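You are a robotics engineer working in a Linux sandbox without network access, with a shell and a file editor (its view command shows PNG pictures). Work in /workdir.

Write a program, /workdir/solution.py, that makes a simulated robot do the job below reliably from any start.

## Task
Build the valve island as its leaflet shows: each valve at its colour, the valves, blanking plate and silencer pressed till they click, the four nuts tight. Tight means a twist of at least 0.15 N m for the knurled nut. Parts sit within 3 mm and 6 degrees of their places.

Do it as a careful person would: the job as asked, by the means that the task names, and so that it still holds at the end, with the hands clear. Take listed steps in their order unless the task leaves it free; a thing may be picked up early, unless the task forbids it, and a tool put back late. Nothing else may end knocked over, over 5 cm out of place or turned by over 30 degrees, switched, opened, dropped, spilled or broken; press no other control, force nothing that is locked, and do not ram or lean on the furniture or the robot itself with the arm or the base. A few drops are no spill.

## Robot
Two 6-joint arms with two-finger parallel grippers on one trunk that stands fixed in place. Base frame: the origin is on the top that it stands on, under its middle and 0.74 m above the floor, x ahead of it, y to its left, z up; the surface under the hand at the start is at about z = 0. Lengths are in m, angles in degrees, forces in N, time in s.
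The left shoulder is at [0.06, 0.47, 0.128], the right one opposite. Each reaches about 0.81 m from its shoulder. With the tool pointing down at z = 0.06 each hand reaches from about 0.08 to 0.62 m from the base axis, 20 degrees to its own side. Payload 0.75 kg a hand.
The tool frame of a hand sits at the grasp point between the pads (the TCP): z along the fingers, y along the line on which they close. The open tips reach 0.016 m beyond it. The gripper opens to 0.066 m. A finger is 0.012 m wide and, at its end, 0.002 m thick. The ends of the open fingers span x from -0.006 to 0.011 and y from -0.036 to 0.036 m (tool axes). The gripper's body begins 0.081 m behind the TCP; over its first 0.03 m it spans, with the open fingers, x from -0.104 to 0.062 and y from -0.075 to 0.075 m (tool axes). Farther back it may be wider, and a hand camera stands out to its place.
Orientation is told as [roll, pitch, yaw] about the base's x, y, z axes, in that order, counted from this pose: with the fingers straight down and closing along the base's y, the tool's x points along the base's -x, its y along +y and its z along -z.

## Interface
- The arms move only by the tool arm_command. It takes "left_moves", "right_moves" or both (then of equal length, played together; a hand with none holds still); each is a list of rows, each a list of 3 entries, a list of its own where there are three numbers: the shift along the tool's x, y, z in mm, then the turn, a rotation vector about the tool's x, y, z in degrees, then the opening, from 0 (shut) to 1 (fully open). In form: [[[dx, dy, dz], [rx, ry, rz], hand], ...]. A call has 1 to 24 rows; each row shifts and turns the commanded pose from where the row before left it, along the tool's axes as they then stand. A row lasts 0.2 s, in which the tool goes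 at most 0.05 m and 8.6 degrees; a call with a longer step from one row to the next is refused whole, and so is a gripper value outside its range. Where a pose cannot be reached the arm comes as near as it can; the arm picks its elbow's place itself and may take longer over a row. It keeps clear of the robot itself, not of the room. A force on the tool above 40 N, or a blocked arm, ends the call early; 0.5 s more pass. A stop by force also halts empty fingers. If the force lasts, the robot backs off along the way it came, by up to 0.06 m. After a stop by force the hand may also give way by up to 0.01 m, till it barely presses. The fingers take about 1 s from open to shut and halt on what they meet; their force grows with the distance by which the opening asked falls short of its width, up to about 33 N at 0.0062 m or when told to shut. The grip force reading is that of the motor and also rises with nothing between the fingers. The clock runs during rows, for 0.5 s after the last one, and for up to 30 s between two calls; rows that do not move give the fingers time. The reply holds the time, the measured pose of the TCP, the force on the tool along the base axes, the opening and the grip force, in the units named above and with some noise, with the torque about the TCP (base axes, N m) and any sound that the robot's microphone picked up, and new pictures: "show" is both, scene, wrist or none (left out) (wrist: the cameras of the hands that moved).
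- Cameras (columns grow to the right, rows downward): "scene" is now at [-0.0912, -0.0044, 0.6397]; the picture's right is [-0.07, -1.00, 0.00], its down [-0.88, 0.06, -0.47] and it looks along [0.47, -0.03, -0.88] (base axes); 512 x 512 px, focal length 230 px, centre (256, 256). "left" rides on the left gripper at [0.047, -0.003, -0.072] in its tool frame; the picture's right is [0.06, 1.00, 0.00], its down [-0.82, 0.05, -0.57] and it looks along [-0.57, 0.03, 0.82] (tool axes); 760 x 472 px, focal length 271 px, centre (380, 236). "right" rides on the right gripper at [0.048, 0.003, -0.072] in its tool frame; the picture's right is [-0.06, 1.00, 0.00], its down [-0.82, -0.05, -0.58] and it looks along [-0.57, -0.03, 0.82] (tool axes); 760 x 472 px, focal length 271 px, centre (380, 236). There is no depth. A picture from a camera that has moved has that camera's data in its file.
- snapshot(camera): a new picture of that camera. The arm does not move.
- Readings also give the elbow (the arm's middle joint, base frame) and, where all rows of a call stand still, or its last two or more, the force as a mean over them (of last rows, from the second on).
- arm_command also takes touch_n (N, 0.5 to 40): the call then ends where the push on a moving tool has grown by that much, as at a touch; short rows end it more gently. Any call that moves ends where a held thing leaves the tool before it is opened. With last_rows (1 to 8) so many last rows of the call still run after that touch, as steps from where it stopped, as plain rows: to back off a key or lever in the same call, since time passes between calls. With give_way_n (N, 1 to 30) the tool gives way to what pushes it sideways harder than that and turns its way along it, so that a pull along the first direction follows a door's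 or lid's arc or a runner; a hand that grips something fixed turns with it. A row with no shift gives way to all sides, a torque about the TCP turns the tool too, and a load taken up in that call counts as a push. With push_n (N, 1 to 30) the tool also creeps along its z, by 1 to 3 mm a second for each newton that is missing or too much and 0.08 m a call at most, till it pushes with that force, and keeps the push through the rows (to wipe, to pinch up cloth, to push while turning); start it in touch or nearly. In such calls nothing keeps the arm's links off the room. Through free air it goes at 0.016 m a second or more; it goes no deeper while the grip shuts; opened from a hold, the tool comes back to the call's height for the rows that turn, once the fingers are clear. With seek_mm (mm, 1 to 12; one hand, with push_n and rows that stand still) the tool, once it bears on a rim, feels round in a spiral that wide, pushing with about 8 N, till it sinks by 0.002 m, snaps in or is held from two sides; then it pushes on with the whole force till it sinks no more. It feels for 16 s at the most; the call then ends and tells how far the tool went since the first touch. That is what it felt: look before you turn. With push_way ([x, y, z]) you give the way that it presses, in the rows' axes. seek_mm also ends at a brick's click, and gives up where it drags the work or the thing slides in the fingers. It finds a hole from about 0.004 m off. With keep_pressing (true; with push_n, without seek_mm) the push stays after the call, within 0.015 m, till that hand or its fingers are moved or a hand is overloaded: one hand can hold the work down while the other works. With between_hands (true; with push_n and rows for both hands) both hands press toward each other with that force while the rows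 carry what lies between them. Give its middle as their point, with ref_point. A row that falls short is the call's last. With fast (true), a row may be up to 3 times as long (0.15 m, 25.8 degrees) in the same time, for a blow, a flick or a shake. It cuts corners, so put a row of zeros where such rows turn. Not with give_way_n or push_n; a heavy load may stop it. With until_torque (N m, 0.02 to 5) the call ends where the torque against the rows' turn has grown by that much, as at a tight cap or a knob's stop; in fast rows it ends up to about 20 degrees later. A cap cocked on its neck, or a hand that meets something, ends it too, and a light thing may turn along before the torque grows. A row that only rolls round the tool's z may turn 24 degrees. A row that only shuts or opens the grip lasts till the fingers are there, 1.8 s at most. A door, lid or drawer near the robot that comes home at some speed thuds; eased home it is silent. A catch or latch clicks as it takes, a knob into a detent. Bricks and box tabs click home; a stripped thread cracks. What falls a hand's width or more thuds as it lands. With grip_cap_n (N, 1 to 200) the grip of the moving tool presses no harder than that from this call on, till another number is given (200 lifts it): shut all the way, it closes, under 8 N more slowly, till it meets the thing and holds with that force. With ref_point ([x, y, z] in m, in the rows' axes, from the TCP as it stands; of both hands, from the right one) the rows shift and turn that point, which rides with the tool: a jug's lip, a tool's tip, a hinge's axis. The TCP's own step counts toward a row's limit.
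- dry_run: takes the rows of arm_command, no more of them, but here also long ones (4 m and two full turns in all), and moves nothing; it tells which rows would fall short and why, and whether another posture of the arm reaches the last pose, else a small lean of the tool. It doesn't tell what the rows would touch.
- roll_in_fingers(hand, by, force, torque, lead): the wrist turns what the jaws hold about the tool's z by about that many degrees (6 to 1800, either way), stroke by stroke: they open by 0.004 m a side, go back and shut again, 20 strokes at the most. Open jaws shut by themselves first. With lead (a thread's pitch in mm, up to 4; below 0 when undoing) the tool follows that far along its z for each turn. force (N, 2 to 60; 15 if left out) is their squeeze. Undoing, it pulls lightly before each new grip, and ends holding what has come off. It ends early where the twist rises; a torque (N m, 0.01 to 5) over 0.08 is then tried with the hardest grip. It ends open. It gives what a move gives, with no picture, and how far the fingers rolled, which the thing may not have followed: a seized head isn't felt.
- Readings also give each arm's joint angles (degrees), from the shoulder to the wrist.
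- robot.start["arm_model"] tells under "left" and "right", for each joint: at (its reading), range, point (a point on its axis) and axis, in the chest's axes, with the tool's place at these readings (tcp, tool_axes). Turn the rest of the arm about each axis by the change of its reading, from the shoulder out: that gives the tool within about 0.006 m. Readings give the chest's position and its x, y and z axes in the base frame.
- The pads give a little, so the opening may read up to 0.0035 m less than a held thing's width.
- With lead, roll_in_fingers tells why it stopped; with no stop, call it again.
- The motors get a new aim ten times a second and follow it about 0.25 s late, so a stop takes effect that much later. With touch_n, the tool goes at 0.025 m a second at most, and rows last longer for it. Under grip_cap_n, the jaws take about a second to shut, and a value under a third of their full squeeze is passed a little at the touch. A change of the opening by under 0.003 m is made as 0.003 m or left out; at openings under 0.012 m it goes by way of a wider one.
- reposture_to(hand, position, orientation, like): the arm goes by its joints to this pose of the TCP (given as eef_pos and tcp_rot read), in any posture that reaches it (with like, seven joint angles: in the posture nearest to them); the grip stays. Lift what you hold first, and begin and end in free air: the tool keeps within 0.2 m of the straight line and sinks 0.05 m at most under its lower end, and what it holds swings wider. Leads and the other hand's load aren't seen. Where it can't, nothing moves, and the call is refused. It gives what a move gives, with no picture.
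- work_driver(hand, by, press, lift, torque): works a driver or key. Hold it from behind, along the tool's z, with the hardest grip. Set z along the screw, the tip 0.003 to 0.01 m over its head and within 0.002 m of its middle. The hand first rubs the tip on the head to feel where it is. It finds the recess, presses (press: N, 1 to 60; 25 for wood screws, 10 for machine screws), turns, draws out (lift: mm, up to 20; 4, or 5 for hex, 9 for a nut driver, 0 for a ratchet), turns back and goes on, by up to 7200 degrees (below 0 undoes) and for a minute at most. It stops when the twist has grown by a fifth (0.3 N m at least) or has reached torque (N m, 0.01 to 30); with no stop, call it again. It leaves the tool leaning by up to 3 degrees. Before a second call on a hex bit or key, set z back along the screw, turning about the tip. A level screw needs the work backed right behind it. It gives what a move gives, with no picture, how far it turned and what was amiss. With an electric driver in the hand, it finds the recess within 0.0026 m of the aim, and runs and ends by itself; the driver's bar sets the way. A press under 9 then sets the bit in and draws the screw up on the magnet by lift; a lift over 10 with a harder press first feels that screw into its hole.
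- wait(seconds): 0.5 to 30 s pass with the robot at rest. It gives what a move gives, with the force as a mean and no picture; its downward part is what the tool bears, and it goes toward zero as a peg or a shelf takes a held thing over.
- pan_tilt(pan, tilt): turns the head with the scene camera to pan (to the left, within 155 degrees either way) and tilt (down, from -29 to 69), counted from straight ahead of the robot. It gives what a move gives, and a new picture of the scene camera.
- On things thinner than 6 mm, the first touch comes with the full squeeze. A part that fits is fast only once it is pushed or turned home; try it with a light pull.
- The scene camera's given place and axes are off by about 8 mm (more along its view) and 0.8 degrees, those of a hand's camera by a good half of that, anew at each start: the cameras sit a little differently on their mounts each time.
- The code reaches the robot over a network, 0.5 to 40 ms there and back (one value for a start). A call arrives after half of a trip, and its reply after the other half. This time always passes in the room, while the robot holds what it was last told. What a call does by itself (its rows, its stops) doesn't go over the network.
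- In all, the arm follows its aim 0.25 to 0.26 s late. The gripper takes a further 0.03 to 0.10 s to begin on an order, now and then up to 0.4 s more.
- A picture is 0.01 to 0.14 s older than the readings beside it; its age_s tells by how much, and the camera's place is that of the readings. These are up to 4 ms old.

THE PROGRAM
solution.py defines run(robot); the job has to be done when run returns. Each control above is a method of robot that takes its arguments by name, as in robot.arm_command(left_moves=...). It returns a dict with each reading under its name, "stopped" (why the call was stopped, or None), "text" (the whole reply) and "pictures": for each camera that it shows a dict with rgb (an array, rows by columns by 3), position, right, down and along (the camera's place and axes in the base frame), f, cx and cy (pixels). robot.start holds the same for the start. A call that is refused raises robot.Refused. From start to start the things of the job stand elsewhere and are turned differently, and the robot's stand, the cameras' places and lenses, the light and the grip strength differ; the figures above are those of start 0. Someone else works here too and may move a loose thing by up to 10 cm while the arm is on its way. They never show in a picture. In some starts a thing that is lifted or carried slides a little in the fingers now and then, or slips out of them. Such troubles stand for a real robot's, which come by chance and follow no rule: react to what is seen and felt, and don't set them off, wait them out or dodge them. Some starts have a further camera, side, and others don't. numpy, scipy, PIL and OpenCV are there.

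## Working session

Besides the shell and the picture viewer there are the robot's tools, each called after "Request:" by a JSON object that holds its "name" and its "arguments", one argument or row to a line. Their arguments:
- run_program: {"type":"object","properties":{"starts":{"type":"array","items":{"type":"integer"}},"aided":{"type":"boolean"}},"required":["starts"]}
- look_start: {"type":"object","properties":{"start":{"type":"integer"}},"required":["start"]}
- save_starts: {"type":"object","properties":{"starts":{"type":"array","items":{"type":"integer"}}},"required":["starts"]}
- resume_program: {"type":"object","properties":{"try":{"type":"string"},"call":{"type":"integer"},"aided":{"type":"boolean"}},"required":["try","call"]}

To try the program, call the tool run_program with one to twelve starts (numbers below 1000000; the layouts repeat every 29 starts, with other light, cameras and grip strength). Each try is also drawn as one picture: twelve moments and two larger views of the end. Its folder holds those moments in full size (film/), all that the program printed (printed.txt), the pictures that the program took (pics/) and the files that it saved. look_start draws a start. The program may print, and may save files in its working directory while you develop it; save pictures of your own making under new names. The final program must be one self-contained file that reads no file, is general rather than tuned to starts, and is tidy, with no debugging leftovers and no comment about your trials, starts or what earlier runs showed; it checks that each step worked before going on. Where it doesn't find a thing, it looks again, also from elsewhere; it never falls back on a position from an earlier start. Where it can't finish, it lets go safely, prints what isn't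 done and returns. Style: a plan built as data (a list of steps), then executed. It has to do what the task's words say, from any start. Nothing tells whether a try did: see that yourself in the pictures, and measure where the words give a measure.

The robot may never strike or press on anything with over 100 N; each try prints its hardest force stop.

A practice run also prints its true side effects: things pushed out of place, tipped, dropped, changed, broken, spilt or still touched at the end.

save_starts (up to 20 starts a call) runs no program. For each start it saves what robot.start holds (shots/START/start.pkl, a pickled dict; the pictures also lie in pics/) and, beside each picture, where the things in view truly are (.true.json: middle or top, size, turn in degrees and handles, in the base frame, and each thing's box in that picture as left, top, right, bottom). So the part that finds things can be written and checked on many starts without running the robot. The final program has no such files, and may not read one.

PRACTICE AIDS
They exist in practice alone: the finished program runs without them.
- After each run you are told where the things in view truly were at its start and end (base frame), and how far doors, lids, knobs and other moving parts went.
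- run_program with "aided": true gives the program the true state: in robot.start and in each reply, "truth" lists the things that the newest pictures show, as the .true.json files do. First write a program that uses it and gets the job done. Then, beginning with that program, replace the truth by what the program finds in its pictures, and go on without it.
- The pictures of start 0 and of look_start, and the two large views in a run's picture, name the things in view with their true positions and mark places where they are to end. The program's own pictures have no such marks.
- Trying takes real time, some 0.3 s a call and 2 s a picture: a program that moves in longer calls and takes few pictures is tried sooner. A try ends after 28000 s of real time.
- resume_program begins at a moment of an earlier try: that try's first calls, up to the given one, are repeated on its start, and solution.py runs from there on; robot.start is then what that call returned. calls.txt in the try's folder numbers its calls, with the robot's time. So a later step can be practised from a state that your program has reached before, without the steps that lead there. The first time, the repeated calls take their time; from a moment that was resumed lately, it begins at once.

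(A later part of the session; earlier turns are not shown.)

```bash
cd /workdir && cat src/d_arm.py src/e_room.py
```

```text
# ---------------------------------------------------------------- one arm

FULL_GAP = 66.0
NEAR_ENOUGH = np.radians([0.03, 0.1, 0.07, 0.1, 0.1, 0.15])  # a joint isn't moved for less
RUN_UP = np.radians([0.15, 0.3, 0.3, 0.3, 0.3, 0.3])  # after so much, a joint's friction has settled
STIFFNESS = np.array([75, 240, 260, 60, 110, 15])  # in N m per radian


class Trouble(Exception):
    """A step went otherwise than meant; it is looked at again and repeated."""


def lag(joints, way):
    """How far weight and friction keep each joint from its aim after a move that way (1, -1, or 0 for midway)."""
    out = norm(chain(pose(), joints)[2][:2]) / 100 - 4
    middle, play = np.array([[0, -0.87 - 0.29 * out, -0.43, 0, 0, 0], [0.09, 0.64 + 0.15 * out, 0.36, 0.15, 0.14, 0.1]])
    return np.radians(middle + way * play)


class Arm:
    """Speaks in true poses: the readings are corrected by the joints' offsets and the camera's true mount."""

    def __init__(self, robot, side):
        self.robot, self.side = robot, side
        self.shoulder, self.offsets, self.opening = SHOULDER[side], np.zeros(6), FULL_GAP
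        self.clicks, self.failures, self.trim = 0, [], np.zeros(6)
        self.note(robot.start)
        self.aim = self.read
        self.told_mount = inverse(self.tool) @ told_camera(robot.start["pictures"][side])
        self.mount = self.told_mount
        self.relax()

    def note(self, reply):
        def reading(name):
            return np.array(reply[f"{self.side}_{name}"], float)

        axes = Rotation.from_euler("xyz", reading("tcp_rot"), degrees=True).as_matrix() @ FINGERS_DOWN
        coarse = np.radians(np.delete(reading("joint angles"), 2)) * JOINT_SIGNS[self.side]
        fine = backward(SHOULDER[self.side], pose(reading("eef_pos") * 1000, axes))
        self.read = fine if np.abs(fine - coarse).max() < 0.1 else coarse
        self.gap, self.twist = float(reading("finger_gap")) * 1000, -reading("moment") @ axes[:, 2]
        self.clicks += "snap" in reply["text"]
        self.force = reading("ft_force")
        hear(reply, self)
        return reply

    @property
    def joints(self):
        return self.read + self.offsets

    @property
    def tool(self):
        return forward(self.shoulder, self.joints)

    def reach(self, tool):
        """The true joint angles for a pose of the tool, or None if the arm can't take it."""
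        joints = backward(self.shoulder, tool)
        return joints if slack(joints) > 0 else None

    def raised(self, joints, height):
        """These joint angles with the tool higher: straight up if it can be, else by the shoulder alone."""
        tool = forward(self.shoulder, joints)
        lifted = self.reach(pose(Z * height) @ tool)
        tipped = joints - np.eye(6)[1] * height / max(norm((tool - self.shoulder)[:3, 3]), 250)
        return tipped if lifted is None or np.abs(lifted - joints).max() > 1 else lifted

    def backed_off(self, tool, ways):
        """The first pose, so far back along the fingers and so far up from this one, that is in reach; else the last."""
        poses = [pose(Z * rise) @ tool @ pose(-Z * back) for back, rise in ways]
        return next((each for each in poses if self.reach(each) is not None), poses[-1])

    def command(self, aim):
        """Aims the motors at these readings, which lie close to the present ones."""
        tool = forward(SHOULDER[self.side], aim)
        turns = Rotation.from_matrix(tool[:3, :3] @ FINGERS_DOWN).as_euler("xyz", degrees=True)
        like = np.insert(np.degrees(aim) * JOINT_SIGNS[self.side], 2, 0)
        try:
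            self.note(self.robot.reposture_to(hand=self.side, position=(tool[:3, 3] / 1000).tolist(),
                                              orientation=turns.tolist(), like=like.tolist()))
        except self.robot.Refused as refusal:
            log("refused", refusal)
            self.send([self.row(each) for each in steps(self.aim, aim, 10)][:24])
        self.aim = aim

    def relax(self):
        """Stays where it is and stops pressing."""
        self.way = np.zeros(6)
        self.command(self.read + lag(self.read, 0))

    def send(self, rows, **options):
        return self.note(self.robot.arm_command(**{f"{self.side}_moves": rows}, **options))

    def row(self, aim):
        """The row that takes the commanded pose on to these joint readings."""
        step = as_six(inverse(forward(self.shoulder, self.aim)) @ forward(self.shoulder, aim))
        self.aim = aim
        return [step[:3].tolist(), np.degrees(step[3:]).tolist(), self.opening / FULL_GAP]

    def drive(self, aims, stride, pause=1):
        """Takes the motors' aim through these readings, a stride a row; tells why it was stopped, if it was."""
        rows = [self.row(each) for aim in aims for each in steps(self.aim, aim, stride)]
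        rows += [self.row(self.aim)] * pause
        for first in range(0, len(rows), 24):
            stopped = self.send(rows[first:first + 24])["stopped"]
            if stopped:
                self.aim = self.read
                self.relax()
                return stopped
        return None

    def aims_along(self, path):
        """The aims that take the joints through these true angles."""
        for last, joints in zip([self.joints, *path], path):
            moves = np.abs(joints - last) > NEAR_ENOUGH
            self.way = np.where(moves, np.sign(joints - last), self.way)
            yield np.where(moves, joints, last) - self.offsets + lag(joints, self.way)

    def follow(self, path, stride=30.0):
        """Goes through true joint angles."""
        self.trim = np.zeros(6)
        stopped = self.drive(self.aims_along(path), stride)
        if stopped:
            raise Trouble(f"the {self.side} arm was {stopped}")
        self.check_arrival(forward(self.shoulder, path[-1]), 15)

    def check_arrival(self, goal, within):
        if norm((self.tool - goal)[:3, 3]) > within:
            log("      short", (self.tool - goal)[:3, 3], goal[:3, 3])
            self.failures.append(goal)
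            raise Trouble(f"the {self.side} arm didn't get where it was sent")

    def joints_for(self, tool):
        joints = backward(self.shoulder, tool)
        if slack(joints) < -0.9:
            self.failures.append(tool)
            raise Trouble(f"the {self.side} arm is at the end of its reach")
        return joints

    def glide(self, goal):
        """Goes straight to a pose of the tool."""
        start = self.tool
        six = as_six(inverse(start) @ goal)
        count = max(1, math.ceil(norm(six[:3]) / 15), math.ceil(norm(six[3:]) / 0.1))
        path = [self.reach(start @ as_pose(six * index / count)) for index in range(1, count)]
        self.follow([joints for joints in path if joints is not None] + [self.joints_for(goal)], stride=12)

    def rise(self, height):
        """Goes up by that much, or as far as it gets."""
        self.drive(self.aims_along([self.raised(self.joints, height * share) for share in (0.25, 0.5, 0.75, 1)]), 12)

    def downward(self, tool):
        """The way that each joint turns as the tool goes down from this pose."""
        return np.where(backward(self.shoulder, pose(-Z * 5) @ tool) > backward(self.shoulder, tool), 1, -1)

    def alight(self, goal, within=0.4):
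        """Comes down exactly to a pose of the tool. With the same run-up each time, friction is the same each time."""
        joints, self.way = self.joints_for(goal), self.downward(goal)
        above = joints - self.way * np.maximum(self.way * (joints - self.raised(joints, 10)), RUN_UP)
        for count in range(7):
            self.command(above - self.offsets + lag(joints, -self.way) + self.trim)
            self.command(joints - self.offsets + lag(joints, self.way) + self.trim)
            log("      miss", (self.tool - goal)[:3, 3], np.degrees(self.joints - joints))
            self.trim = np.clip(self.trim + max(0.7 / (1 + count), 0.25) * (joints - self.joints), -0.012, 0.012)
            if norm((self.tool - goal)[:3, 3] * [1, 1, 0.4]) < within + 0.12 * count:
                break
        self.check_arrival(goal, 4)

    def lower(self, most):
        """Goes straight down by that much, or till the tool bears on something with a few newtons."""
        start, way = self.tool, self.downward(self.tool)
        lead = self.aim - self.joints + lag(self.joints, way) - lag(self.joints, self.way)
        for depth in np.linspace(0, most, math.ceil(most / 7) + 1)[1:]:
            joints = self.reach(pose(-Z * depth) @ start)
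            if joints is None or self.drive([joints + lead], 3, pause=0) or (self.tool - start)[2, 3] + depth > 5:
                break
            log("      sank", round(depth, 1), (self.tool - start)[:3, 3])
        log("      lowered", (self.tool - start)[:3, 3])
        self.relax()

    def press(self, force):
        """Presses straight down with that force for a moment, by aiming the soft joints beyond where they stand."""
        sinking = [self.tool[2, 3] - forward(self.shoulder, self.joints + each)[2, 3] for each in 1e-3 * np.eye(6)]
        torques = force * np.array(sinking)
        self.drive([self.read + torques / STIFFNESS + lag(self.read, np.sign(torques))], 14, pause=3)
        log("      pressed", force, self.force, self.clicks, self.tool[:3, 3])
        self.relax()

    def grip(self, opening):
        self.opening = min(opening, FULL_GAP)
        self.send([self.row(self.aim)] * 3)

    @property
    def wrist(self):
        return math.degrees(self.joints[5])

    def roll(self, degrees, pause=0, **options):
        """Turns the last joint alone, then stands still for some rows; tells why it was stopped, if it was."""
        count = max(1, math.ceil(abs(degrees) / 23))
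        self.aim = self.aim + np.eye(6)[5] * math.radians(degrees)
        turning = [[0, 0, 0], [0, 0, degrees / count], self.opening / FULL_GAP]
        stopped = self.send([turning] * count + [self.row(self.aim)] * pause, **options)["stopped"]
        if stopped:
            self.aim = self.read
            self.relax()
        return stopped

    def photograph(self):
        return self.robot.snapshot(camera=self.side)["pictures"][self.side]

    def view(self):
        return View(self.photograph(), self.tool @ self.mount, Body(fingers_shape(self.gap), self.tool))


def steps(start, end, stride):
    """Joint angles from after the start to the end, at most a stride and 6 degrees of the tool apart."""
    tools = [forward(pose(), start + (end - start) * share) for share in np.linspace(0, 1, 9)]
    moves = np.array([as_six(inverse(a) @ b) for a, b in zip(tools, tools[1:])])
    count = max(1, math.ceil(8 * max(norm(moves[:, :3]).max() / stride, norm(moves[:, 3:]).max() / math.radians(6))))
    return [start + (end - start) * (index + 1) / count for index in range(count)]


Sighting = namedtuple("Sighting", "arm read seen sharpness")


def calibrate(arms, sightings, manifold):
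    """Sets the arms' offsets, mounts and shoulders so that all sightings of the manifold agree on where it stands.

    Gives that pose, and how badly each sighting misses it, in units of its own uncertainty.
    """
    top = pose(Z * TOP)
    carry = np.eye(6)
    carry[:3, 3:] = TOP * np.cross(Z, np.eye(3))
    floor = np.diag(np.r_[0.2, 0.2, 0.3, np.radians([1.0, 0.25, 0.1])] ** 2)
    scatters = [carry @ np.linalg.inv(s.sharpness + 1e-4 * np.eye(6)) @ carry.T + floor for s in sightings]
    weights = [np.linalg.cholesky(np.linalg.inv(scatter)).T for scatter in scatters]
    spread = np.r_[np.radians([1.5, 0.12, 0.4, 4, 1.5, 2.5]), 3, 3, 4, np.radians([0.5] * 3), 1.5, 3, 0.3, 0.007, 0.007]

    def adopt(values):
        for arm, own in zip(arms, values[3:].reshape(-1, len(spread)) * spread):
            arm.offsets, arm.mount = own[:6], arm.told_mount @ as_pose(own[6:12])
            arm.shoulder = SHOULDER[arm.side] @ as_pose(np.r_[own[12:], 0])
        return manifold @ as_pose([values[0], values[1], 0, 0, 0, values[2] / 100])

    def misses(values):
        where = adopt(values) @ top
        cameras = [forward(s.arm.shoulder, s.read + s.arm.offsets) @ s.arm.mount for s in sightings]
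        return np.concatenate([w @ as_six(inverse(camera @ s.seen @ top) @ where)
                               for w, camera, s in zip(weights, cameras, sightings)] + [values[3:], values[:3] / 50])

    result = least_squares(misses, np.zeros(3 + len(spread) * len(arms)), loss="soft_l1", f_scale=2, max_nfev=30)
    return adopt(result.x), norm(result.fun[:6 * len(sightings)].reshape(-1, 6))


# ---------------------------------------------------------------- keeping clear of things

FIXTURES = Shape([box((-125, 10), (-28, 28), (0, 1500), "black"), rod(-20, 0, 50, (0, 25), "grey"),
                  *(box((-150, x), (y - 100, y + 100), (0, z), "black") for y in (-470, 470) for x, z in ((0, 60), (160, 25))),
                  *(rod(60, y, 75, (0, 170), "black") for y in (-470, 470)),
                  box((630, 800), (-800, 800), (0, 90), "grey"), box((730, 800), (-800, 800), (0, 800), "white")])
CRUISE = 90  # longer moves keep above this height, which no loose thing reaches


@functools.cache
def hand_balls(gap):
    """Rows of x, y, z and radius in the tool's frame that cover the hand."""
    rows = [(x, y, -100, 22) for x in (-15, 15) for y in (-56, -28, 0, 28, 56)]
    rows += [(x, y, -83, 12) for x in (-24, 0, 24) for y in range(-64, 65, 16) if abs(x) + abs(y) > 40]
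    rows += [(47, 0, -80, 18), (-80, 0, -108, 30), (-50, 0, -110, 20)]
    rows += [(0, 0, z, 48) for z in (-145, -180, -215)]
    for s in (-1, 1):
        rows += [(x, s * (gap / 2 + 14), z, 16) for x in (-15, 15) for z in (-50, -70)]
        for z in (15.5, 9, 1, -8, -18, -28, -38):
            up = (15.7 - z) / 55
            rows += [(x, s * (gap / 2 + y), z, 0) for x in np.linspace(-3 - 17.5 * up, 7.5 + 11.5 * up, 3)
                     for y in (4 * up, 2 + 19 * up)]
    return np.array(rows)


def arm_balls(arm, joints, gap, held=None):
    """The same in the base frame, with the forearm and with a body that rides in the tool's frame."""
    tool, elbow, wrist = chain(arm.shoulder, joints)
    own = hand_balls(round(gap))
    if held:
        own = np.vstack([own, np.c_[apply(held.pose, held.shape.corners), np.zeros(len(held.shape.corners))]])
    forearm = np.c_[np.linspace(elbow, wrist, 6), np.full(6, 42)]
    return np.vstack([np.c_[apply(tool, own[:, :3]), own[:, 3]], forearm])


def clearance(balls, bodies, table=0.0):
    """The least distance from the balls to the bodies and to the table, which counts as that much lower."""
    centres, radii = balls[:, :3], balls[:, 3]
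    least = (centres[:, 2] - radii).min() + table
    for shape, where in bodies:
        local = (centres - where[:3, 3]) @ where[:3, :3]
        near = norm(np.maximum(np.abs(local - shape.middle) - shape.size / 2, 0)) - radii < least
        if near.any():
            least = min(least, (shape.clearance(local[near]) - radii[near]).min())
    return least


def route(arm, goal, bodies, held=None, margin=20.0):
    """Joint angles to pass through on the way to the goal, the way as low and short as is clear; else None."""
    def room(path):
        return clearance(np.vstack([arm_balls(arm, joints, arm.opening, held) for joints in path]), bodies)

    def leg_is_clear(a, b):
        path = steps(a, b, 12.0)
        ends = min(room([a]), room([b]))
        return room(path) >= min(margin, 0.8 * ends, ends - 1)

    def drawn_in(joints, height):
        out = rotation(Z * joints[0])
        inner = backward(arm.shoulder, arm.shoulder @ pose(out @ [280, 0, height - 128], out @ FINGERS_DOWN))
        return np.r_[inner[:5], joints[5]]

    def ways_between(start, end):
        far = norm((forward(arm.shoulder, start) - forward(arm.shoulder, end))[:2, 3]) > 70
        lifts = [max(far * CRUISE - clearance(arm_balls(arm, each, arm.opening, held), []), 0) for each in (start, end)]
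        for more in (0, 40, 80, 130):
            yield [arm.raised(each, lift + more) for each, lift in zip((start, end), lifts) if lift + more]
        for level, height in itertools.product((200, 290), (50, 0, 110)):
            yield [arm.raised(start, height), drawn_in(start, level), drawn_in(end, level), arm.raised(end, height)]

    def roomier(joints):
        """Joint angles near these at which the hand has more room."""
        tool = forward(arm.shoulder, joints)
        options = [arm.reach(pose(shift + Z * rise) @ tool) for shift in lattice(25, 25, X, Y) for rise in (10, 35)]
        options = [each for each in options if each is not None and leg_is_clear(joints, each)]
        return max([joints, *options], key=lambda each: room([each]))

    out, back = [arm.joints], [goal]
    for margin in np.array([1, 0.8, 0.6]) * margin:
        for way in ways_between(out[-1], back[0]):
            path = [out[-1], *way, back[0]]
            if (all(room([joints]) >= min(margin, room(path[:1]), room(path[-1:])) for joints in way)
                    and all(leg_is_clear(a, b) for a, b in zip(path, path[1:]))):
                return out[1:] + way + back
        out, back = out + [roomier(out[-1])], [roomier(back[0])] + back
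    return None


def tool_axes(yaw, lean=0.0, toward=0.0):
    """Fingers down and turned by yaw, then leant so that they point toward that heading."""
    return (turn(Z, toward) @ turn(Y, -lean) @ turn(Z, yaw - toward))[:3, :3] @ FINGERS_DOWN


def viewing(point, axes, distance):
    """The pose of the tool whose camera sees the point from that far, ahead of the fingers."""
    return pose(point - axes @ (np.array([47, 0, -72]) + distance * unit(np.array([-0.2, 0, 1]))), axes)
```

```bash
cd /workdir && cat src/f_cell.py src/g_grips.py
```

```text
# ---------------------------------------------------------------- the cell: what is where

class Thing:
    """A loose part. Its quality tells how well its edges fitted the last near picture; 0 before there was one."""

    def __init__(self, kind, where, quality=0.0):
        self.kind, self.pose, self.quality, self.visits = kind, where, quality, 0

    @property
    def middle(self):
        return apply(self.pose, SHAPES[self.kind].middle)

    @property
    def body(self):
        return Body(SHAPES[self.kind], self.pose)

    @property
    def lies_oddly(self):
        usual = [abs(up[2]) for up in UPS[self.kind][0]] == [0]
        return abs(self.pose[2, 2]) > 0.5 if usual else all(angle(self.pose[2, :3], up) > 30 for up in UPS[self.kind][0])

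    @property
    def flip(self):
        """The move in its own frame that turns it upside down on the spot."""
        return pose(Z * SHAPES[self.kind].size[2]) @ turn(Y, 180)

    def overlaps(self, other):
        return min(clearance(np.array([[*a.middle, 0]]), [b.body], np.inf) for a, b in ((self, other), (other, self))) < 4

    def has_room(self, bodies):
        """Whether it could lie like this beside the bodies and the robot's feet, which only what rolls gets close to."""
        corners = apply(self.pose, SHAPES[self.kind].corners)
        return (clearance(np.c_[corners, np.zeros(len(corners))], bodies, np.inf) > -7
                and all(norm(self.middle[:2] - foot) > radius + 22 * (self.kind not in ROUND) for foot, radius in FEET))

    def lookalikes(self):
        """Things that take up nearly the same room."""
        if self.kind in VALVES:
            return [Thing(kind, self.pose) for kind in VALVES if kind != self.kind]
        turns = {"coil": [turn(Z, 90), turn(Z, 180), turn(Z, 270), self.flip],
                 "blanking plate": [turn(Z, 180), self.flip], "silencer": [pose(Z * 75) @ turn(Y, 180)]}.get(self.kind, [])
        things = [Thing(self.kind, self.pose @ each) for each in turns]
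        return [thing for thing in things if abs(apply(thing.pose, thing.body.shape.corners)[:, 2].min()) < 4]


def level(where):
    """The pose flat on the table that is nearest to this one."""
    return pose(where[:3, 3] * [1, 1, 0]) @ turn(Z, heading(where[:3, 0]))


class Cell:
    """The two arms, and what is known of the things on the table."""

    def __init__(self, robot):
        self.robot = robot
        self.arms = [Arm(robot, side) for side in SHOULDER]
        self.manifold = pose([270, -40, 0])
        self.leaflet = pose([400, -50, 0]) @ turn(Z, -90)
        self.mounted, self.loose, self.looks = [], [], []
        self.upset = set()  # the kinds of which one may have come to lie in an unusual way
        self.held, self.last_place = None, self.manifold[:3, 3]
        self.head_error = np.eye(4)

    @property
    def island(self):
        return Body(island_shape(tuple(self.mounted)), self.manifold)

    def island_without(self, step):
        return Body(island_shape(tuple(other for other in self.mounted if other != step)), self.manifold)

    def surroundings(self):
        return [Body(FIXTURES, np.eye(4)), Body(SHAPES["leaflet"], self.leaflet)]

    def bodies(self, but=None):
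        return [*self.surroundings(), self.island] + [t.body for t in self.loose if t is not but]

    def go(self, arm, joints, margin=20.0):
        """Moves through free air, with the other arm parked."""
        for other in self.arms:
            if other is not arm:
                self.park(other)
        self.travel(arm, joints, margin)

    def travel(self, arm, joints, margin=20.0):
        path = route(arm, joints, self.bodies(), self.held and self.held.body, margin)
        if path is None:
            arm.failures.append(forward(arm.shoulder, joints))
            raise Trouble(f"the {arm.side} arm has no clear way")
        arm.follow(path)

    def park(self, arm):
        home = arm.reach(arm.shoulder @ pose([230, 0, 140], FINGERS_DOWN))
        if np.abs(arm.joints - home).max() > 0.15:
            self.travel(arm, home)

    def overview(self):
        """A picture of the head's camera with both arms out of the way."""
        for arm in self.arms:
            self.park(arm)
        picture = self.robot.snapshot(camera="scene")["pictures"]["scene"]
        return View(picture, self.head_error @ told_camera(picture))

    def find_manifold(self, view):
        """Tries where it was, then the likeliest other places, till its edges fit."""
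        shape, ruled_out, rough, finds = self.island.shape, self.surroundings()[:1], self.manifold, []
        anyhow = [pose([270, -40, 0]) @ turn(Z, yaw) for yaw in range(0, 360, 10)]
        for count in range(4):
            if count:
                rough = search(view, shape, anyhow, 280, ruled_out, cells=40)[0][1]
                ruled_out.append(Body(shape, rough))
            poses = [rough @ turn(Z, yaw + flip) for yaw in (-5, 0, 5) for flip in (0, 180)]
            likeness, where = search(view, shape, poses, 25, cells=100)[0]
            seen = fit(view, Body(shape, where), [8, 8, 0.1, 0.1, 0.1, 3], (3, 2, 2))
            log("   manifold", round(likeness, 2), round(seen.quality, 2), seen.pose[:2, 3].round())
            finds.append((likeness + seen.quality, seen.pose))
            if likeness + seen.quality > 1.55:
                break
        score, where = max(finds, key=lambda find: find[0])
        if score < 1.35:
            raise Trouble("the manifold is not in sight")
        self.manifold = level(where)

    def find_leaflet(self, view):
        poses = [pose([430, -60, 0]) @ turn(Z, yaw) for yaw in range(-120, -59, 3)]
        self.leaflet = search(view, SHAPES["leaflet's foot"], poses, 190, [self.island], cells=70, rim=6)[0][1]

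    def sight_manifold(self, view, yaws, radius):
        """The manifold as it seems to stand in a picture whose camera's pose is only roughly known."""
        shape = self.island.shape
        fits = []
        for _, where in search(view, shape, [self.manifold @ turn(Z, yaw) for yaw in yaws], radius, cells=80)[:3]:
            fits.append(fit(view, Body(shape, where), [15, 15, 15, 5, 5, 5], (14, 10, 7, 5, 3, 2)))
            if fits[-1].quality > 0.8:
                break
        return max(fits, key=lambda result: result.quality)

    def gauge_postures(self, arm, count):
        """Postures as unlike each other as can be, from which the arm's camera sees the manifold."""
        random, bodies, postures = np.random.default_rng(1), self.bodies(), []
        for _ in range(1500):
            point = apply(self.manifold, [random.uniform(-110, 110), 0, TOP])
            axes = tool_axes(random.uniform(0, 360), random.uniform(0, 35), random.uniform(0, 360))
            tool = viewing(point, axes, random.uniform(205, 260))
            joints = arm.reach(tool)
            if joints is not None and tool[2, 3] > 140 and clearance(arm_balls(arm, joints, FULL_GAP), bodies) > 55:
                postures.append(joints)
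            if len(postures) == 120:
                break
        chosen = sorted(postures, key=lambda joints: norm(joints - arm.joints))[:1]
        while postures and len(chosen) < count:
            chosen.append(max(postures, key=lambda q: norm((q - np.array(chosen)) * [1, 1, 1, 1.5, 1.5, 0.5]).min()))
        return chosen[:1] + sorted(chosen[1:], key=lambda joints: joints[5])

    def measure_arms(self):
        """Finds each arm's joint offsets and camera mount from pictures of the manifold."""
        sightings = []
        for arm in self.arms:
            own = []
            for joints in self.gauge_postures(arm, 10):
                try:
                    self.go(arm, joints, 45)
                except Trouble:
                    continue
                view = arm.view()
                yaws = [yaw + flip for yaw in range(-12, 13, 4) for flip in (0, 180)[:1 if own or sightings else 2]]
                seen = self.sight_manifold(view, yaws if len(own) < 2 else (-3, 0, 3), 55)
                log("gauge", arm.side, np.degrees(joints).round(), round(seen.quality, 2), seen.count)
                if seen.quality > 0.75 and seen.count > 100:
                    if angle(seen.pose[:3, 0], self.manifold[:3, 0]) > 90:
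                        self.manifold = self.manifold @ turn(Z, 180)
                    own.append(Sighting(arm, arm.read, inverse(view.camera) @ seen.pose, seen.sharpness))
                    self.manifold, _ = calibrate(self.arms, sightings + own, self.manifold)
            if len(own) < 6:
                raise Trouble(f"the {arm.side} camera saw too little of the manifold")
            sightings += own
        self.manifold, misses = calibrate(self.arms, sightings, self.manifold)
        log("misses", misses.round(1), [(np.degrees(a.offsets).round(2), a.mount[:3, 3].round(1)) for a in self.arms])
        if np.percentile(misses, 80) > 6:
            raise Trouble("the pictures of the manifold don't agree")

    def correct_head(self, view):
        """Corrects the pose of the head's camera by the manifold, whose place the arms have measured."""
        shape = self.island.shape
        rough = search(view, shape, [self.manifold @ turn(Z, yaw) for yaw in (-2, 0, 2)], 40, cells=100)[0][1]
        seen = fit(view, Body(shape, rough), [8, 8, 8, 0.1, 0.1, 3], (3, 2, 2))
        if seen.quality > 0.6:
            shift = self.manifold @ inverse(seen.pose)
            self.head_error, view.camera = shift @ self.head_error, shift @ view.camera

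    def survey(self, view):
        """Takes stock of the loose things anew from a picture of the head's camera; hidden ones may still be there."""
        hidden = [Thing(t.kind, t.pose) for t in self.loose if visibility(view, t.body, [self.island]) < 0.7]
        self.loose = []
        self.discover(view, 1100, self.spot)
        self.loose += [thing for thing in hidden if not any(thing.overlaps(other) for other in self.loose)]

    def discover(self, view, reach, examine):
        """Adds the things that the picture shows and that aren't known yet."""
        tried = []
        for _ in range(3):
            places = [p for p in patches(view, self.bodies(), reach) if all(norm(p - t) > 15 for t in tried)]
            for place in places:
                tried.append(place)
                if clearance(np.array([[*place[:2], 10, 0]]), [t.body for t in self.loose]) > 2:
                    examine(view, place)
            if not places:
                break

    def spot(self, view, place):
        """Adds the thing at that place in a far picture."""
        others = self.bodies()
        for upset in [(), self.upset][:1 + bool(self.upset)]:
            match = recognise(view, place, others, upset)[0]
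            thing = Thing(match.kind, match.pose)
            if match.likeness > 0.68 and visibility(view, thing.body, others) > 0.6 and thing.has_room(self.surroundings()):
                return self.loose.append(thing)

    def identify(self, view, place, guesses=()):
        """Adds the thing at that place in a near picture, if the picture looks down on it steeply enough."""
        def weigh(thing):
            self.sharpen(view, thing, 10 if thing in guesses else 4)
            gain = evidence(view, thing.body, others)
            sure = thing.quality > 0.48 and gain.mean() > 0.1 and thing.has_room([*self.surroundings(), self.island])
            return sure, math.log(max(gain.sum(), 1)) + thing.quality - 0.2 * thing.lies_oddly

        if not view.looks_down_on(place):
            return
        others = self.bodies()
        things = [Thing(match.kind, match.pose) for match in recognise(view, place, others, self.upset)]
        weights = {thing: weigh(thing) for thing in [*things, *guesses] if visibility(view, thing.body, others) > 0.6}
        if weights:
            weights.update({thing: weigh(thing) for thing in max(weights, key=weights.get).lookalikes()})
            thing = max(weights, key=weights.get)
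            log("   identify", place.round(), thing.kind, thing.middle.round(), np.round(weights[thing], 2), round(thing.quality, 2))
            if weights[thing][0]:
                self.loose = [other for other in self.loose if other.quality or not other.overlaps(thing)] + [thing]

    def sharpen(self, view, thing, radius):
        """Fits the edges of a loose thing, within that radius of where it is thought to be, to a near picture."""
        others = self.bodies(but=thing)
        turns = [0] if len(equivalents(thing.kind, thing.pose)) > 1 else range(-9, 10, 3)
        edges = visible_edges(view, thing.body, others)
        where = sweep(view, thing.pose, edges, pose(thing.middle), lattice(radius, 1, X, Y), Z, turns)
        seen = fit(view, Body(thing.body.shape, where), [2, 2, 0.5, 0.5, 0.5, 4], (5, 3, 2), others)
        thing.quality = seen.quality
        if seen.quality > 0.4:
            thing.pose = seen.pose
            if (thing.kind == "nut" and "nut" in self.upset and abs(seen.pose[2, 2]) > 0.9 and view.looks_down_on(thing.middle)
                    and norm(view.eye - thing.middle) < 255 and shows_collar(view, seen.pose) != thing.lies_oddly):
                thing.pose = seen.pose @ thing.flip

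    def notice(self, view, point, radius=95):
        """Brings up to date what is known of the loose things round a point, from a hand's picture."""
        for thing in sorted(self.loose, key=lambda t: norm(t.middle - point)):
            if norm(thing.middle - point) < radius and visibility(view, thing.body, self.bodies(but=thing)) > 0.8:
                before = thing.quality
                if before:
                    self.sharpen(view, thing, 6)
                if thing.quality < max(0.5, before - 0.2):
                    thing.quality = 0
                    if view.looks_down_on(thing.middle * [1, 1, 0]):
                        self.loose.remove(thing)
                        self.identify(view, thing.middle * [1, 1, 0], [thing])
        self.discover(view, 330, self.identify)

    def inspect(self, point, arms):
        """Looks at what lies on the table round a point, if one of the arms can."""
        point = point * [1, 1, 0]
        arm = self.look_from_above(point, arms) or self.look_from_above(point, self.arms)
        if arm:
            self.notice(arm.view(), point)

    def look_from_above(self, point, arms):
        """Takes the camera of one of these arms as steeply over a point as can be, to a new side each time.

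        Gives that arm, or None if there is no room.
        """
        bodies, choices = self.bodies(), []
        for arm, yaw, lean, distance in itertools.product(arms, range(0, 360, 30), (0, 15, 30, 45, 55), (205, 245)):
            tool = viewing(point, tool_axes(yaw, lean, heading(point - arm.shoulder[:3, 3])), distance)
            joints, eye = arm.reach(tool), (tool @ arm.mount)[:3, 3]
            if joints is not None:
                stale = sum(norm(eye - earlier) < 45 and norm(point - aim) < 20 for earlier, aim in self.looks)
                cost = angle(eye - point, Z) + distance / 4 + 4 * norm(joints - arm.joints) + 25 * stale
                choices.append((cost, arm, joints, eye))
        for _, arm, joints, eye in sorted(choices, key=lambda choice: choice[0]):
            if clearance(arm_balls(arm, joints, FULL_GAP), bodies) > 25:
                self.looks.append((eye, point))
                arm.opening = FULL_GAP
                self.go(arm, joints)
                return arm
        return None


# ---------------------------------------------------------------- choosing grips

PAD, TIPS = np.array([0, 0, 11.5]), np.array([2.2, 0, 15.7])  # in the tool's frame: where the fingers hold, and end
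TAKING_LEAN, PUTTING_LEAN = 47, 68  # how far the hand may lean to take a thing from the table, and to put it down
# For each kind: where the fingertips may hold it, the direction in which they close, its width there,
# what that hold costs beside the best, and whether it is steady enough for mounting.
HOLDS = {
    **{kind: [((0, 0, 22), X, 30, 0, True), ((0, STEM_Y, 48), Y, 9, 3, False), ((0, 0, 20), Y, 60, 6, False)]
       for kind in VALVES},
    "blanking plate": [((0, 0, 11), X, 30, 0, True), ((0, 0, 10), Z, 20, 3, False), ((0, 0, 10), Y, 60, 6, True)],
    "coil": [((0, 0, 16), X, 28, 0, True), ((0, 6, 15), Y, 40, 3, False), ((0, -8, 14), Z, 28, 4, False)],
    "silencer": [((0, 0, 36), X, 18, 0, True)],
    "nut": [((0, 0, 9.5), X, 23, 0, True), ((0, 0, 6), X, 23, 2, False), ((0, 0, 7), Z, 14, 4, False)],
}
Grip = namedtuple("Grip", "number pose width cost steady")  # the pose is the tool's, in the thing's frame
Way = namedtuple("Way", "cost arm grip start stop")  # poses of the thing; no stop where it goes to its seat


@functools.cache
def grips(kind):
    result = []
    for point, closing, width, cost, steady in HOLDS[kind]:
        first = np.roll(closing, 1)
        for y, degrees in itertools.product((closing, -closing), range(0, 360, 15)):
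            z = apply(turn(closing, degrees), first)
            axes = np.array([np.cross(y, z), y, z]).T
            tool, balls = pose(point - axes @ PAD, axes), hand_balls(min(width + 10, FULL_GAP))
            if (SHAPES[kind].clearance(apply(tool, balls[:, :3])) - balls[:, 3]).min() > 1:
                result.append(Grip(len(result), tool, width, cost, steady))
    return result


def equivalents(kind, where):
    """The poses that can't be told from this one."""
    if kind not in ROUND:
        return [where]
    if abs(where[2, 2]) > 0.9:
        return [where @ turn(Z, yaw) for yaw in range(0, 360, 20)]
    x = unit(np.cross(Z, where[:3, 2]))
    return [pose(where[:3, 3], np.array([x, np.cross(where[:3, 2], x), where[:3, 2]]).T)]


def nearest_equivalent(kind, where, like):
    """The pose that can't be told from this one and is turned most nearly as the other is."""
    if kind not in ROUND:
        return where
    return where @ turn(Z, heading(where[:3, :3].T @ like[:3, 0]))


def gap_to_own_foot(arm, tools):
    """How far the hand in these poses is from the room round the arm's foot that the robot keeps it out of."""
    balls = np.array([(0, s * y, z, r) for s in (-1, 1) for y, z, r in ((56, -100, 30), (47, -60, 24), (30, 10, 3))]
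                     + [(47, 0, -80, 18), (-80, 0, -108, 30), (0, 0, -145, 48), (0, 0, -215, 48)])
    x, y, z = np.moveaxis(tools[..., :3, :3] @ balls[:, :3].T + tools[..., :3, 3:], -2, 0)
    beside = np.hypot(x - arm.shoulder[0, 3], y - arm.shoulder[1, 3]) - 114
    return (np.hypot(np.maximum(beside, 0), np.maximum(z - 85, 0)) - balls[:, 3]).min(-1)


def strain(arm, tools, lift=25.0, most_lean=PUTTING_LEAN):
    """What it costs the arm to take each of these poses and one a little higher: inf where it can't."""
    lean = np.degrees(np.arccos(np.clip(-tools[..., 2, 2], -1, 1)))
    room = np.minimum(slack(backward(arm.shoulder, tools)), slack(backward(arm.shoulder, pose(Z * lift) @ tools)))
    usable = (room > 0) & (lean < most_lean) & (np.abs(tools[..., 2, 1]) < 0.25)
    hemmed = (np.maximum(15 - gap_to_own_foot(arm, tools), 0) / 3.5) ** 2
    failed = sum((norm((tools - tool)[..., :3, 3]) < 80) * (norm((tools - tool)[..., :3, :3]).max(-1) < 0.3)
                 for tool in arm.failures)
    cost = (lean / 25) ** 2 + lean / 15 + np.maximum(12 - room, 0) / 4 + hemmed + 8 * failed ** 2
    return np.where(usable, cost, np.inf)


def room_for(arm, tool, opening, bodies):
    """How near the hand comes to anything at this pose and on its last stretch to it."""
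    joints = [backward(arm.shoulder, tool @ pose(-Z * back)) for back in (0, 15, 35)]
    balls = [arm_balls(arm, q, opening) for q in joints if not np.isnan(q).any()]
    return clearance(np.vstack(balls), bodies, table=1.0) if balls else -1


def best_opening(arm, tool, width, bodies):
    """The widest opening up to 12 mm a side that keeps clear of the bodies, or None."""
    for spare, needed in ((24, 4), (16, 3), (10, 2), (6, 1.5)):
        opening = min(width + spare, FULL_GAP)
        if room_for(arm, tool, opening, bodies) > needed:
            return opening
    return None


def ways_to_hold(arms, kind, poses, bodies, lift=25.0, lean=TAKING_LEAN):
    """For each arm and grip that work at one of these poses of a thing: the cost and the cheapest such pose."""
    ways, options = {}, grips(kind)
    tools = np.array(poses)[:, None] @ np.array([grip.pose for grip in options])
    for arm in arms:
        costs = strain(arm, tools, lift, lean)
        for number, grip in enumerate(options):
            for index in np.argsort(costs[:, number])[:8]:
                if np.isinf(costs[index, number]):
                    break
                opening = best_opening(arm, tools[index, number], grip.width, bodies)
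                if opening:
                    tight = (min(grip.width + 24, FULL_GAP) - opening) / 12
                    ways[arm, number] = costs[index, number] + grip.cost + tight, poses[index]
                    break
    return ways


def free_spots(kind, bodies):
    """Places in front of the robot where the thing can be put down with room round it."""
    spots = np.array([(x, y, 10.0) for x in range(70, 460, 25) for y in range(-350, 351, 25)])
    distance = np.min([shape.clearance(apply(inverse(where), spots)) for shape, where in bodies], 0)
    need = norm(SHAPES[kind].size[:2]) / 2 + 12
    return spots[distance > need] * [1, 1, 0], np.maximum(need + 30 - distance[distance > need], 0) / 15


def stopover(kind, starts, ends, up, toward, bodies):
    """The cheapest way to put the thing down with that side up, where one of the ends can take it; else None."""
    options = grips(kind)
    spots, cramped = free_spots(kind, bodies)
    rests = np.array([turn(Z, yaw) @ resting(kind, up) for yaw in range(0, 360, 20)])
    poses = np.array([pose(spot) for spot in spots])[:, None] @ rests
    begin = next(iter(starts.values()))[1][:3, 3]
    detour = (norm(spots - begin) + 0.7 * norm(spots - toward)) / 150 + cramped

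    def cheapest(ways, lean):
        keys = [key for key in sorted(ways, key=lambda key: ways[key][0])
                if (rests @ options[key[1]].pose)[:, 2, 2].min() < -math.cos(math.radians(lean))][:24]
        costs = [strain(arm, poses @ options[number].pose, 25, lean) + ways[arm, number][0] for arm, number in keys]
        return keys, np.array(costs).reshape(len(keys), *poses.shape[:2])

    def first_clear(keys, costs, where):
        for index in np.argsort(costs)[:6]:
            arm, number = keys[index]
            opening = min(options[number].width + 16, FULL_GAP)
            if np.isfinite(costs[index]) and room_for(arm, where @ options[number].pose, opening, bodies) > 3:
                return keys[index]
        return None

    put_keys, put = cheapest(starts, PUTTING_LEAN)
    take_keys, take = cheapest(ends if put_keys else {}, TAKING_LEAN)
    if not put_keys or (ends and not take_keys):
        return None
    total = put.min(0) + (take.min(0) if ends else 0) + detour[:, None]
    for flat in np.argsort(total, None)[:600]:
        i, j = np.unravel_index(flat, total.shape)
        if np.isinf(total[i, j]):
            break
        key = first_clear(put_keys, put[:, i, j], poses[i, j])
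        if key and (not ends or first_clear(take_keys, take[:, i, j], poses[i, j])):
            return Way(total[i, j], key[0], options[key[1]], starts[key][1], poses[i, j])
    return None
```

```bash
cd /workdir && cat src/h_work.py src/j_run.py src/z_log.py
```

```text
# ---------------------------------------------------------------- the work

class Fitter(Cell):
    """Fetches the parts, turning them over and passing them on by way of the table where need be."""

    def seats(self, step):
        return equivalents(step.kind, self.manifold @ pose(step.seat))

    def next_move(self, step):
        """The part to take for a step, and the way to move it: to its seat, or else to a better place for that."""
        kind, options, moves = step.kind, grips(step.kind), []
        ends = ways_to_hold(self.arms, kind, self.seats(step), self.bodies(), step.depth + 12, step.lean)
        ends = {key: way for key, way in ends.items() if options[key[1]].steady}
        if not ends:
            raise Trouble("no hand can reach the seat")
        starts = {thing: ways_to_hold(self.arms, kind, equivalents(kind, thing.pose), self.bodies(but=thing))
                  for thing in self.loose if thing.kind == kind}
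        starts = {thing: ways for thing, ways in starts.items() if ways}
        for thing, ways in starts.items():
            moves += [(thing, Way(cost + ends[arm, number][0] - options[number].cost, arm, options[number], where, None))
                      for (arm, number), (cost, where) in ways.items() if (arm, number) in ends]
        toward, (usual, odd) = apply(self.manifold, step.seat), UPS[kind]
        upright = [pose([250, 0, 0]) @ turn(Z, yaw) @ resting(kind, usual[0]) for yaw in range(0, 360, 20)]
        turners = ways_to_hold(self.arms, kind, upright, [], lean=PUTTING_LEAN)
        for ups, takers, bother in ((usual[:1], ends, 3), (usual, turners, 25), (odd, turners, 35), (usual + odd, {}, 60)):
            if all(way.cost > bother + 9 for _, way in moves):
                for (thing, ways), up in itertools.product(starts.items(), ups):
                    way = stopover(kind, ways, takers, up, toward, self.bodies(but=thing))
                    moves += [(thing, way._replace(cost=way.cost + bother))] if way else []
        return min(moves, key=lambda move: move[1].cost, default=(None, None))

    def fetch(self, step):
        """Gets a part into a hand that can put it on its seat; gives that arm."""
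        for _ in range(16):
            if all(thing.kind != step.kind for thing in self.loose):
                self.look_for(step.kind)
            thing, way = self.next_move(step)
            thing = thing or min((each for each in self.loose if each.kind == step.kind), key=lambda each: each.quality)
            if not thing.quality:
                self.inspect(thing.middle, [way.arm] if way else self.arms)
                thing.visits += 1
                self.loose = [each for each in self.loose if each.quality or each.visits < 3]
                continue
            if not way:
                raise Trouble(f"no hand can get at the {step.kind}")
            self.last_place = thing.middle
            log("move", thing.kind, thing.middle.round(), way.arm.side, round(way.cost, 1), way.grip.width,
                "lean", round(angle(-(way.start @ way.grip.pose)[:3, 2], Z)), None if way.stop is None else way.stop[:3, 3].round())
            thing = self.approach(thing, way)
            if thing and self.take(thing, way):
                if way.stop is None:
                    return way.arm
                self.put_down(way.arm, way.stop)
        raise Trouble("the part doesn't get any nearer")

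    def look_for(self, kind):
        """Seeks a missing part with the head's camera, then with the hands' cameras all over the mat."""
        self.survey(self.overview())
        places = [np.array([x, y, 0.0]) for x in range(80, 560, 150) for y in range(-525, 526, 150)]
        places = [p for p in places if clearance(np.array([[*p[:2], 10, 0]]), self.surroundings()) > 0]
        places.sort(key=lambda place: norm(place - self.last_place))
        for place in [thing.middle for thing in self.loose if thing.kind == kind] + places:
            self.inspect(place, [min(self.arms, key=lambda arm: norm(place - arm.shoulder[:3, 3]))])
            if any(thing.kind == kind and thing.quality for thing in self.loose):
                return
        raise Trouble(f"no {kind} is to be found")

    def hover(self, arm, tool, backs):
        """Goes to a pose behind this one of the tool, as far back as the arm can."""
        for back, rise in backs:
            joints = arm.reach(pose(Z * rise) @ tool @ pose(-Z * back))
            if joints is not None and clearance(arm_balls(arm, joints, arm.opening), self.bodies()) > 4:
                return self.go(arm, joints)
        arm.failures.append(tool)
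        raise Trouble("there is no room to come near")

    def approach(self, thing, way):
        """Looks at the part from close by; gives it as now seen, or None if the way no longer suits it."""
        way.arm.opening = FULL_GAP
        self.hover(way.arm, way.start @ way.grip.pose, [(65, 0), (45, 25), (45, 0), (20, 25), (0, 25)])
        self.notice(way.arm.view(), thing.middle)
        for seen in self.loose:
            if seen.kind == thing.kind and seen.quality and norm(seen.middle - thing.middle) < 20:
                seen.pose = nearest_equivalent(seen.kind, seen.pose, way.start)
                tool = seen.pose @ way.grip.pose
                if norm(as_six(inverse(way.start) @ seen.pose)[3:]) < 0.4 and np.isfinite(strain(way.arm, tool, 20, TAKING_LEAN + 5)) \
                        and best_opening(way.arm, tool, way.grip.width, self.bodies(but=seen)):
                    return seen
        return None

    def take(self, thing, way):
        """Picks the part up, unless a last look shows that it lies otherwise by now; tells whether it did."""
        arm, grip = way.arm, way.grip
        arm.opening = best_opening(arm, thing.pose @ grip.pose, grip.width, self.bodies(but=thing))
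        arm.glide(arm.backed_off(thing.pose @ grip.pose, [(22, 0), (12, 12), (0, 18)]))
        before = thing.pose
        self.sharpen(arm.view(), thing, 4)
        log("   near", round(thing.quality, 2), six(before, thing.pose))
        if thing.quality < 0.4 or angle(thing.pose[:3, 2], before[:3, 2]) > 30:
            thing.quality = 0
            arm.rise(40)
            return False
        thing.pose = nearest_equivalent(thing.kind, thing.pose, before)
        tool = thing.pose @ grip.pose
        arm.glide(pose(Z * 4) @ tool)
        arm.alight(tool, 0.9)
        arm.grip(0)
        self.loose.remove(thing)
        self.holder, self.held = arm, Thing(thing.kind, inverse(arm.tool) @ thing.pose)
        self.grip, self.width = grip, grip.width
        self.check_grip()
        self.learn_held(arm.view())
        arm.rise(25)
        self.check_grip()
        return True

    def check_grip(self):
        if not -4 < self.holder.gap - self.width < 3:
            raise Trouble(f"the fingers don't hold the {self.held.kind} as they should")

    def learn_held(self, view):
        """Measures how the part lies in the fingers while it still rests on the table."""
        tool, held = self.holder.tool, self.held
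        shape, where = held.body.shape, tool @ held.pose
        edges, shifts = visible_edges(view, Body(shape, where), []), lattice(5, 0.7, X, Y)
        where = sweep(view, where, edges, pose(apply(tool, PAD)), shifts, Z, [0] if held.kind == "nut" else range(-8, 9, 2))
        seen = fit(view, Body(shape, where), [1.5, 1.5, 0.7, 0.7, 0.7, 2], (5, 3, 2), self.bodies())
        log("   gripped", round(seen.quality, 2), seen.count, six(tool @ held.pose, seen.pose))
        if seen.quality < 0.35:
            raise Trouble(f"the {held.kind} can't be made out in the fingers")
        held.pose, self.traced = inverse(tool) @ seen.pose, trace(view, Body(shape, seen.pose))

    def look_at_held(self, view):
        """Follows the part if it has slid in the fingers."""
        tool, held = self.holder.tool, self.held
        shape, where = held.body.shape, tool @ held.pose
        seen = fit(view, Body(shape, where), [1, 0.3, 1, 0.5, 1.5, 0.5], (3, 2), axes=tool[:3, :3], traced=self.traced)
        if seen.quality < 0.8:
            where = sweep(view, where, self.traced, tool @ pose(PAD), lattice(10, 1, X, Z), Y, range(-24, 25, 3))
            slid = fit(view, Body(shape, where), [1.5, 0.5, 1.5, 2, 3, 2], (4, 3, 2), axes=tool[:3, :3], traced=self.traced)
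            log("   slid?", round(seen.quality, 2), round(slid.quality, 2), six(tool @ held.pose, slid.pose))
            if slid.quality > seen.quality + 0.07:
                seen = slid
        log("   held", round(seen.quality, 2), seen.count, six(tool @ held.pose, seen.pose))
        if seen.quality < 0.45:
            raise Trouble(f"the {held.kind} can't be made out in the fingers")
        held.pose = inverse(tool) @ seen.pose

    def carry(self, where, least):
        """Takes the held part through free air to some way above a pose: at least that far."""
        tool = self.holder.backed_off(where @ inverse(self.held.pose), [(0, least + more) for more in (12, 8, 4, 0)])
        self.go(self.holder, self.holder.joints_for(tool), 15)
        self.check_grip()

    def put_down(self, arm, where):
        self.carry(where, 8)
        self.look_at_held(arm.view())
        tool = where @ inverse(self.held.pose)
        arm.glide(pose(Z * 6) @ tool)
        arm.lower(11)
        thing = Thing(self.held.kind, pose((arm.tool - tool)[:3, 3] * [1, 1, 0]) @ where, 0.5)
        self.let_go()
        self.loose.append(thing)

    def set_aside(self):
        """Stands the held part on a free place on the table, by feel."""
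        arm, held, bodies = self.holder, self.held, self.bodies()

        def lowest():
            return apply(arm.tool @ held.pose, held.body.shape.corners)[:, 2].min()

        if lowest() > 8:
            if clearance(arm_balls(arm, arm.joints, arm.gap, held.body), bodies) < 8:
                arm.rise(45)
            starts = {(arm, self.grip.number): (0, arm.tool @ held.pose)}
            ways = (stopover(held.kind, starts, {}, up, arm.tool[:3, 3], bodies) for ups in UPS[held.kind] for up in ups)
            way = next(filter(None, ways), None)
            if way:
                self.go(arm, arm.joints_for(pose(Z * 20) @ way.stop @ self.grip.pose), 15)
        arm.lower(lowest() + 7)
        self.let_go()

    def free_hands(self):
        """Puts down what is held, and lifts the hands away from things."""
        for arm in self.arms:
            arm.relax()
        if self.held:
            self.holder.grip(0)
            if self.holder.gap > 3:
                self.set_aside()
        self.held = None
        for arm in self.arms:
            arm.grip(arm.gap + 8)
            if clearance(arm_balls(arm, arm.joints, arm.gap), self.bodies()) < 20:
                arm.rise(50)
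            arm.grip(FULL_GAP)

    def let_go(self):
        """Opens the fingers as far as there is room, and draws them back."""
        arm, self.held = self.holder, None
        arm.grip(best_opening(arm, arm.tool, self.width, self.bodies()) or self.width + 6)
        tool = arm.backed_off(arm.tool, [(60, 0), (45, 15), (25, 25), (0, 25)])
        if arm.reach(tool) is None:
            arm.rise(25)
        else:
            arm.glide(tool)


# ---------------------------------------------------------------- the plan

# seat: the part's place on the manifold; depth: how far above it the part begins to engage; rest: how far above it
# the part stops without force; lean: how far the hand may lean there; presses: the forces to try before letting go;
# finish: what makes the part fast; after: the step that it stands on.
Step = namedtuple("Step", "name kind seat depth rest lean presses finish after")
COLOURS = ("red", "green", "yellow", "blue")
PLAN = [
    *(Step(f"{c} valve", f"{c} valve", (STATIONS[c], -0.5, TOP), PIN_HEIGHT, 2, 31, (20, 30), Builder.click_home, None)
      for c in COLOURS),
    Step("silencer", "silencer", (*PORT[:2], PORT[2] - 14.5), 14, 4, 61, (20,), Builder.click_home, None),
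    Step("blanking plate", "blanking plate", (STATIONS["black"], 0, TOP), PIN_HEIGHT, 2, 31, (20, 30), Builder.click_home, None),
    *(Step(f"{c} coil", "coil", (STATIONS[c], STEM_Y, TOP + BODY_TOP), STEM_TOP - BODY_TOP, 0, 31, (), Builder.align,
           f"{c} valve") for c in COLOURS),
    *(Step(f"{c} nut", "nut", (STATIONS[c], STEM_Y, TOP + BODY_TOP + COIL_HEIGHT), 12, 7.5, 16, (), Builder.fasten,
           f"{c} coil") for c in COLOURS),
]

TRIES = 6


def attempt(builder, name, action, restore, kind=None):
    """Repeats the action, restoring order before each new try, till it works; tells whether it did."""
    for count in range(TRIES):
        try:
            if count:
                restore()
            action()
            return True
        except (Trouble, builder.robot.Refused) as trouble:
            builder.upset.add(kind)
            print(f"{name}: {trouble}")
            log("TROUBLE", name, trouble)
            hook(builder, "trouble")
    return False


def run(robot):
    builder = Builder(robot)
    hook(builder, "begin")
    if attempt(builder, "getting ready", builder.prepare, builder.start_over):
        hook(builder, "ready")
        work(builder)


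def work(builder):
    for step in PLAN:
        if step not in builder.done and step.after in [None, *(done.name for done in builder.done)]:
            log("STEP", step.name)
            if attempt(builder, step.name, lambda: builder.mount(step), builder.recover, step.kind):
                builder.done.append(step)
            else:
                attempt(builder, "clearing the hands", builder.recover, builder.free_hands)
            hook(builder, step.name)
    attempt(builder, "clearing the hands", builder.overview, builder.free_hands)
    for step in PLAN:
        if step not in builder.done:
            print("Not done:", step.name)


def log(*values):
    with open("out.txt", "a") as file:
        print(*values, file=file)


def six(a, b):
    s = as_six(inverse(a) @ b)
    return np.r_[s[:3], np.degrees(s[3:])].round(2)


def say(tag, r, arm=None):
    skip = ('left_', 'right_', 'chest', 'head', 'truth', 'pictures', 'left joints allow', 'right joints allow', 'stops so far')
    keep = [l for l in r['text'].split('\n') if l.strip() and not l.startswith(skip)]
    log(tag, ' | '.join(keep)[:600], '' if arm is None else (arm.tool[:3, 3].round(1).tolist(), r[arm.side + '_ft_force'], round(arm.gap, 1)))


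def hear(r, arm):
    if 'heard' in r['text'] or r.get('stopped'):
        say('   !', r, arm)


def hook(builder, name):
    pass
```

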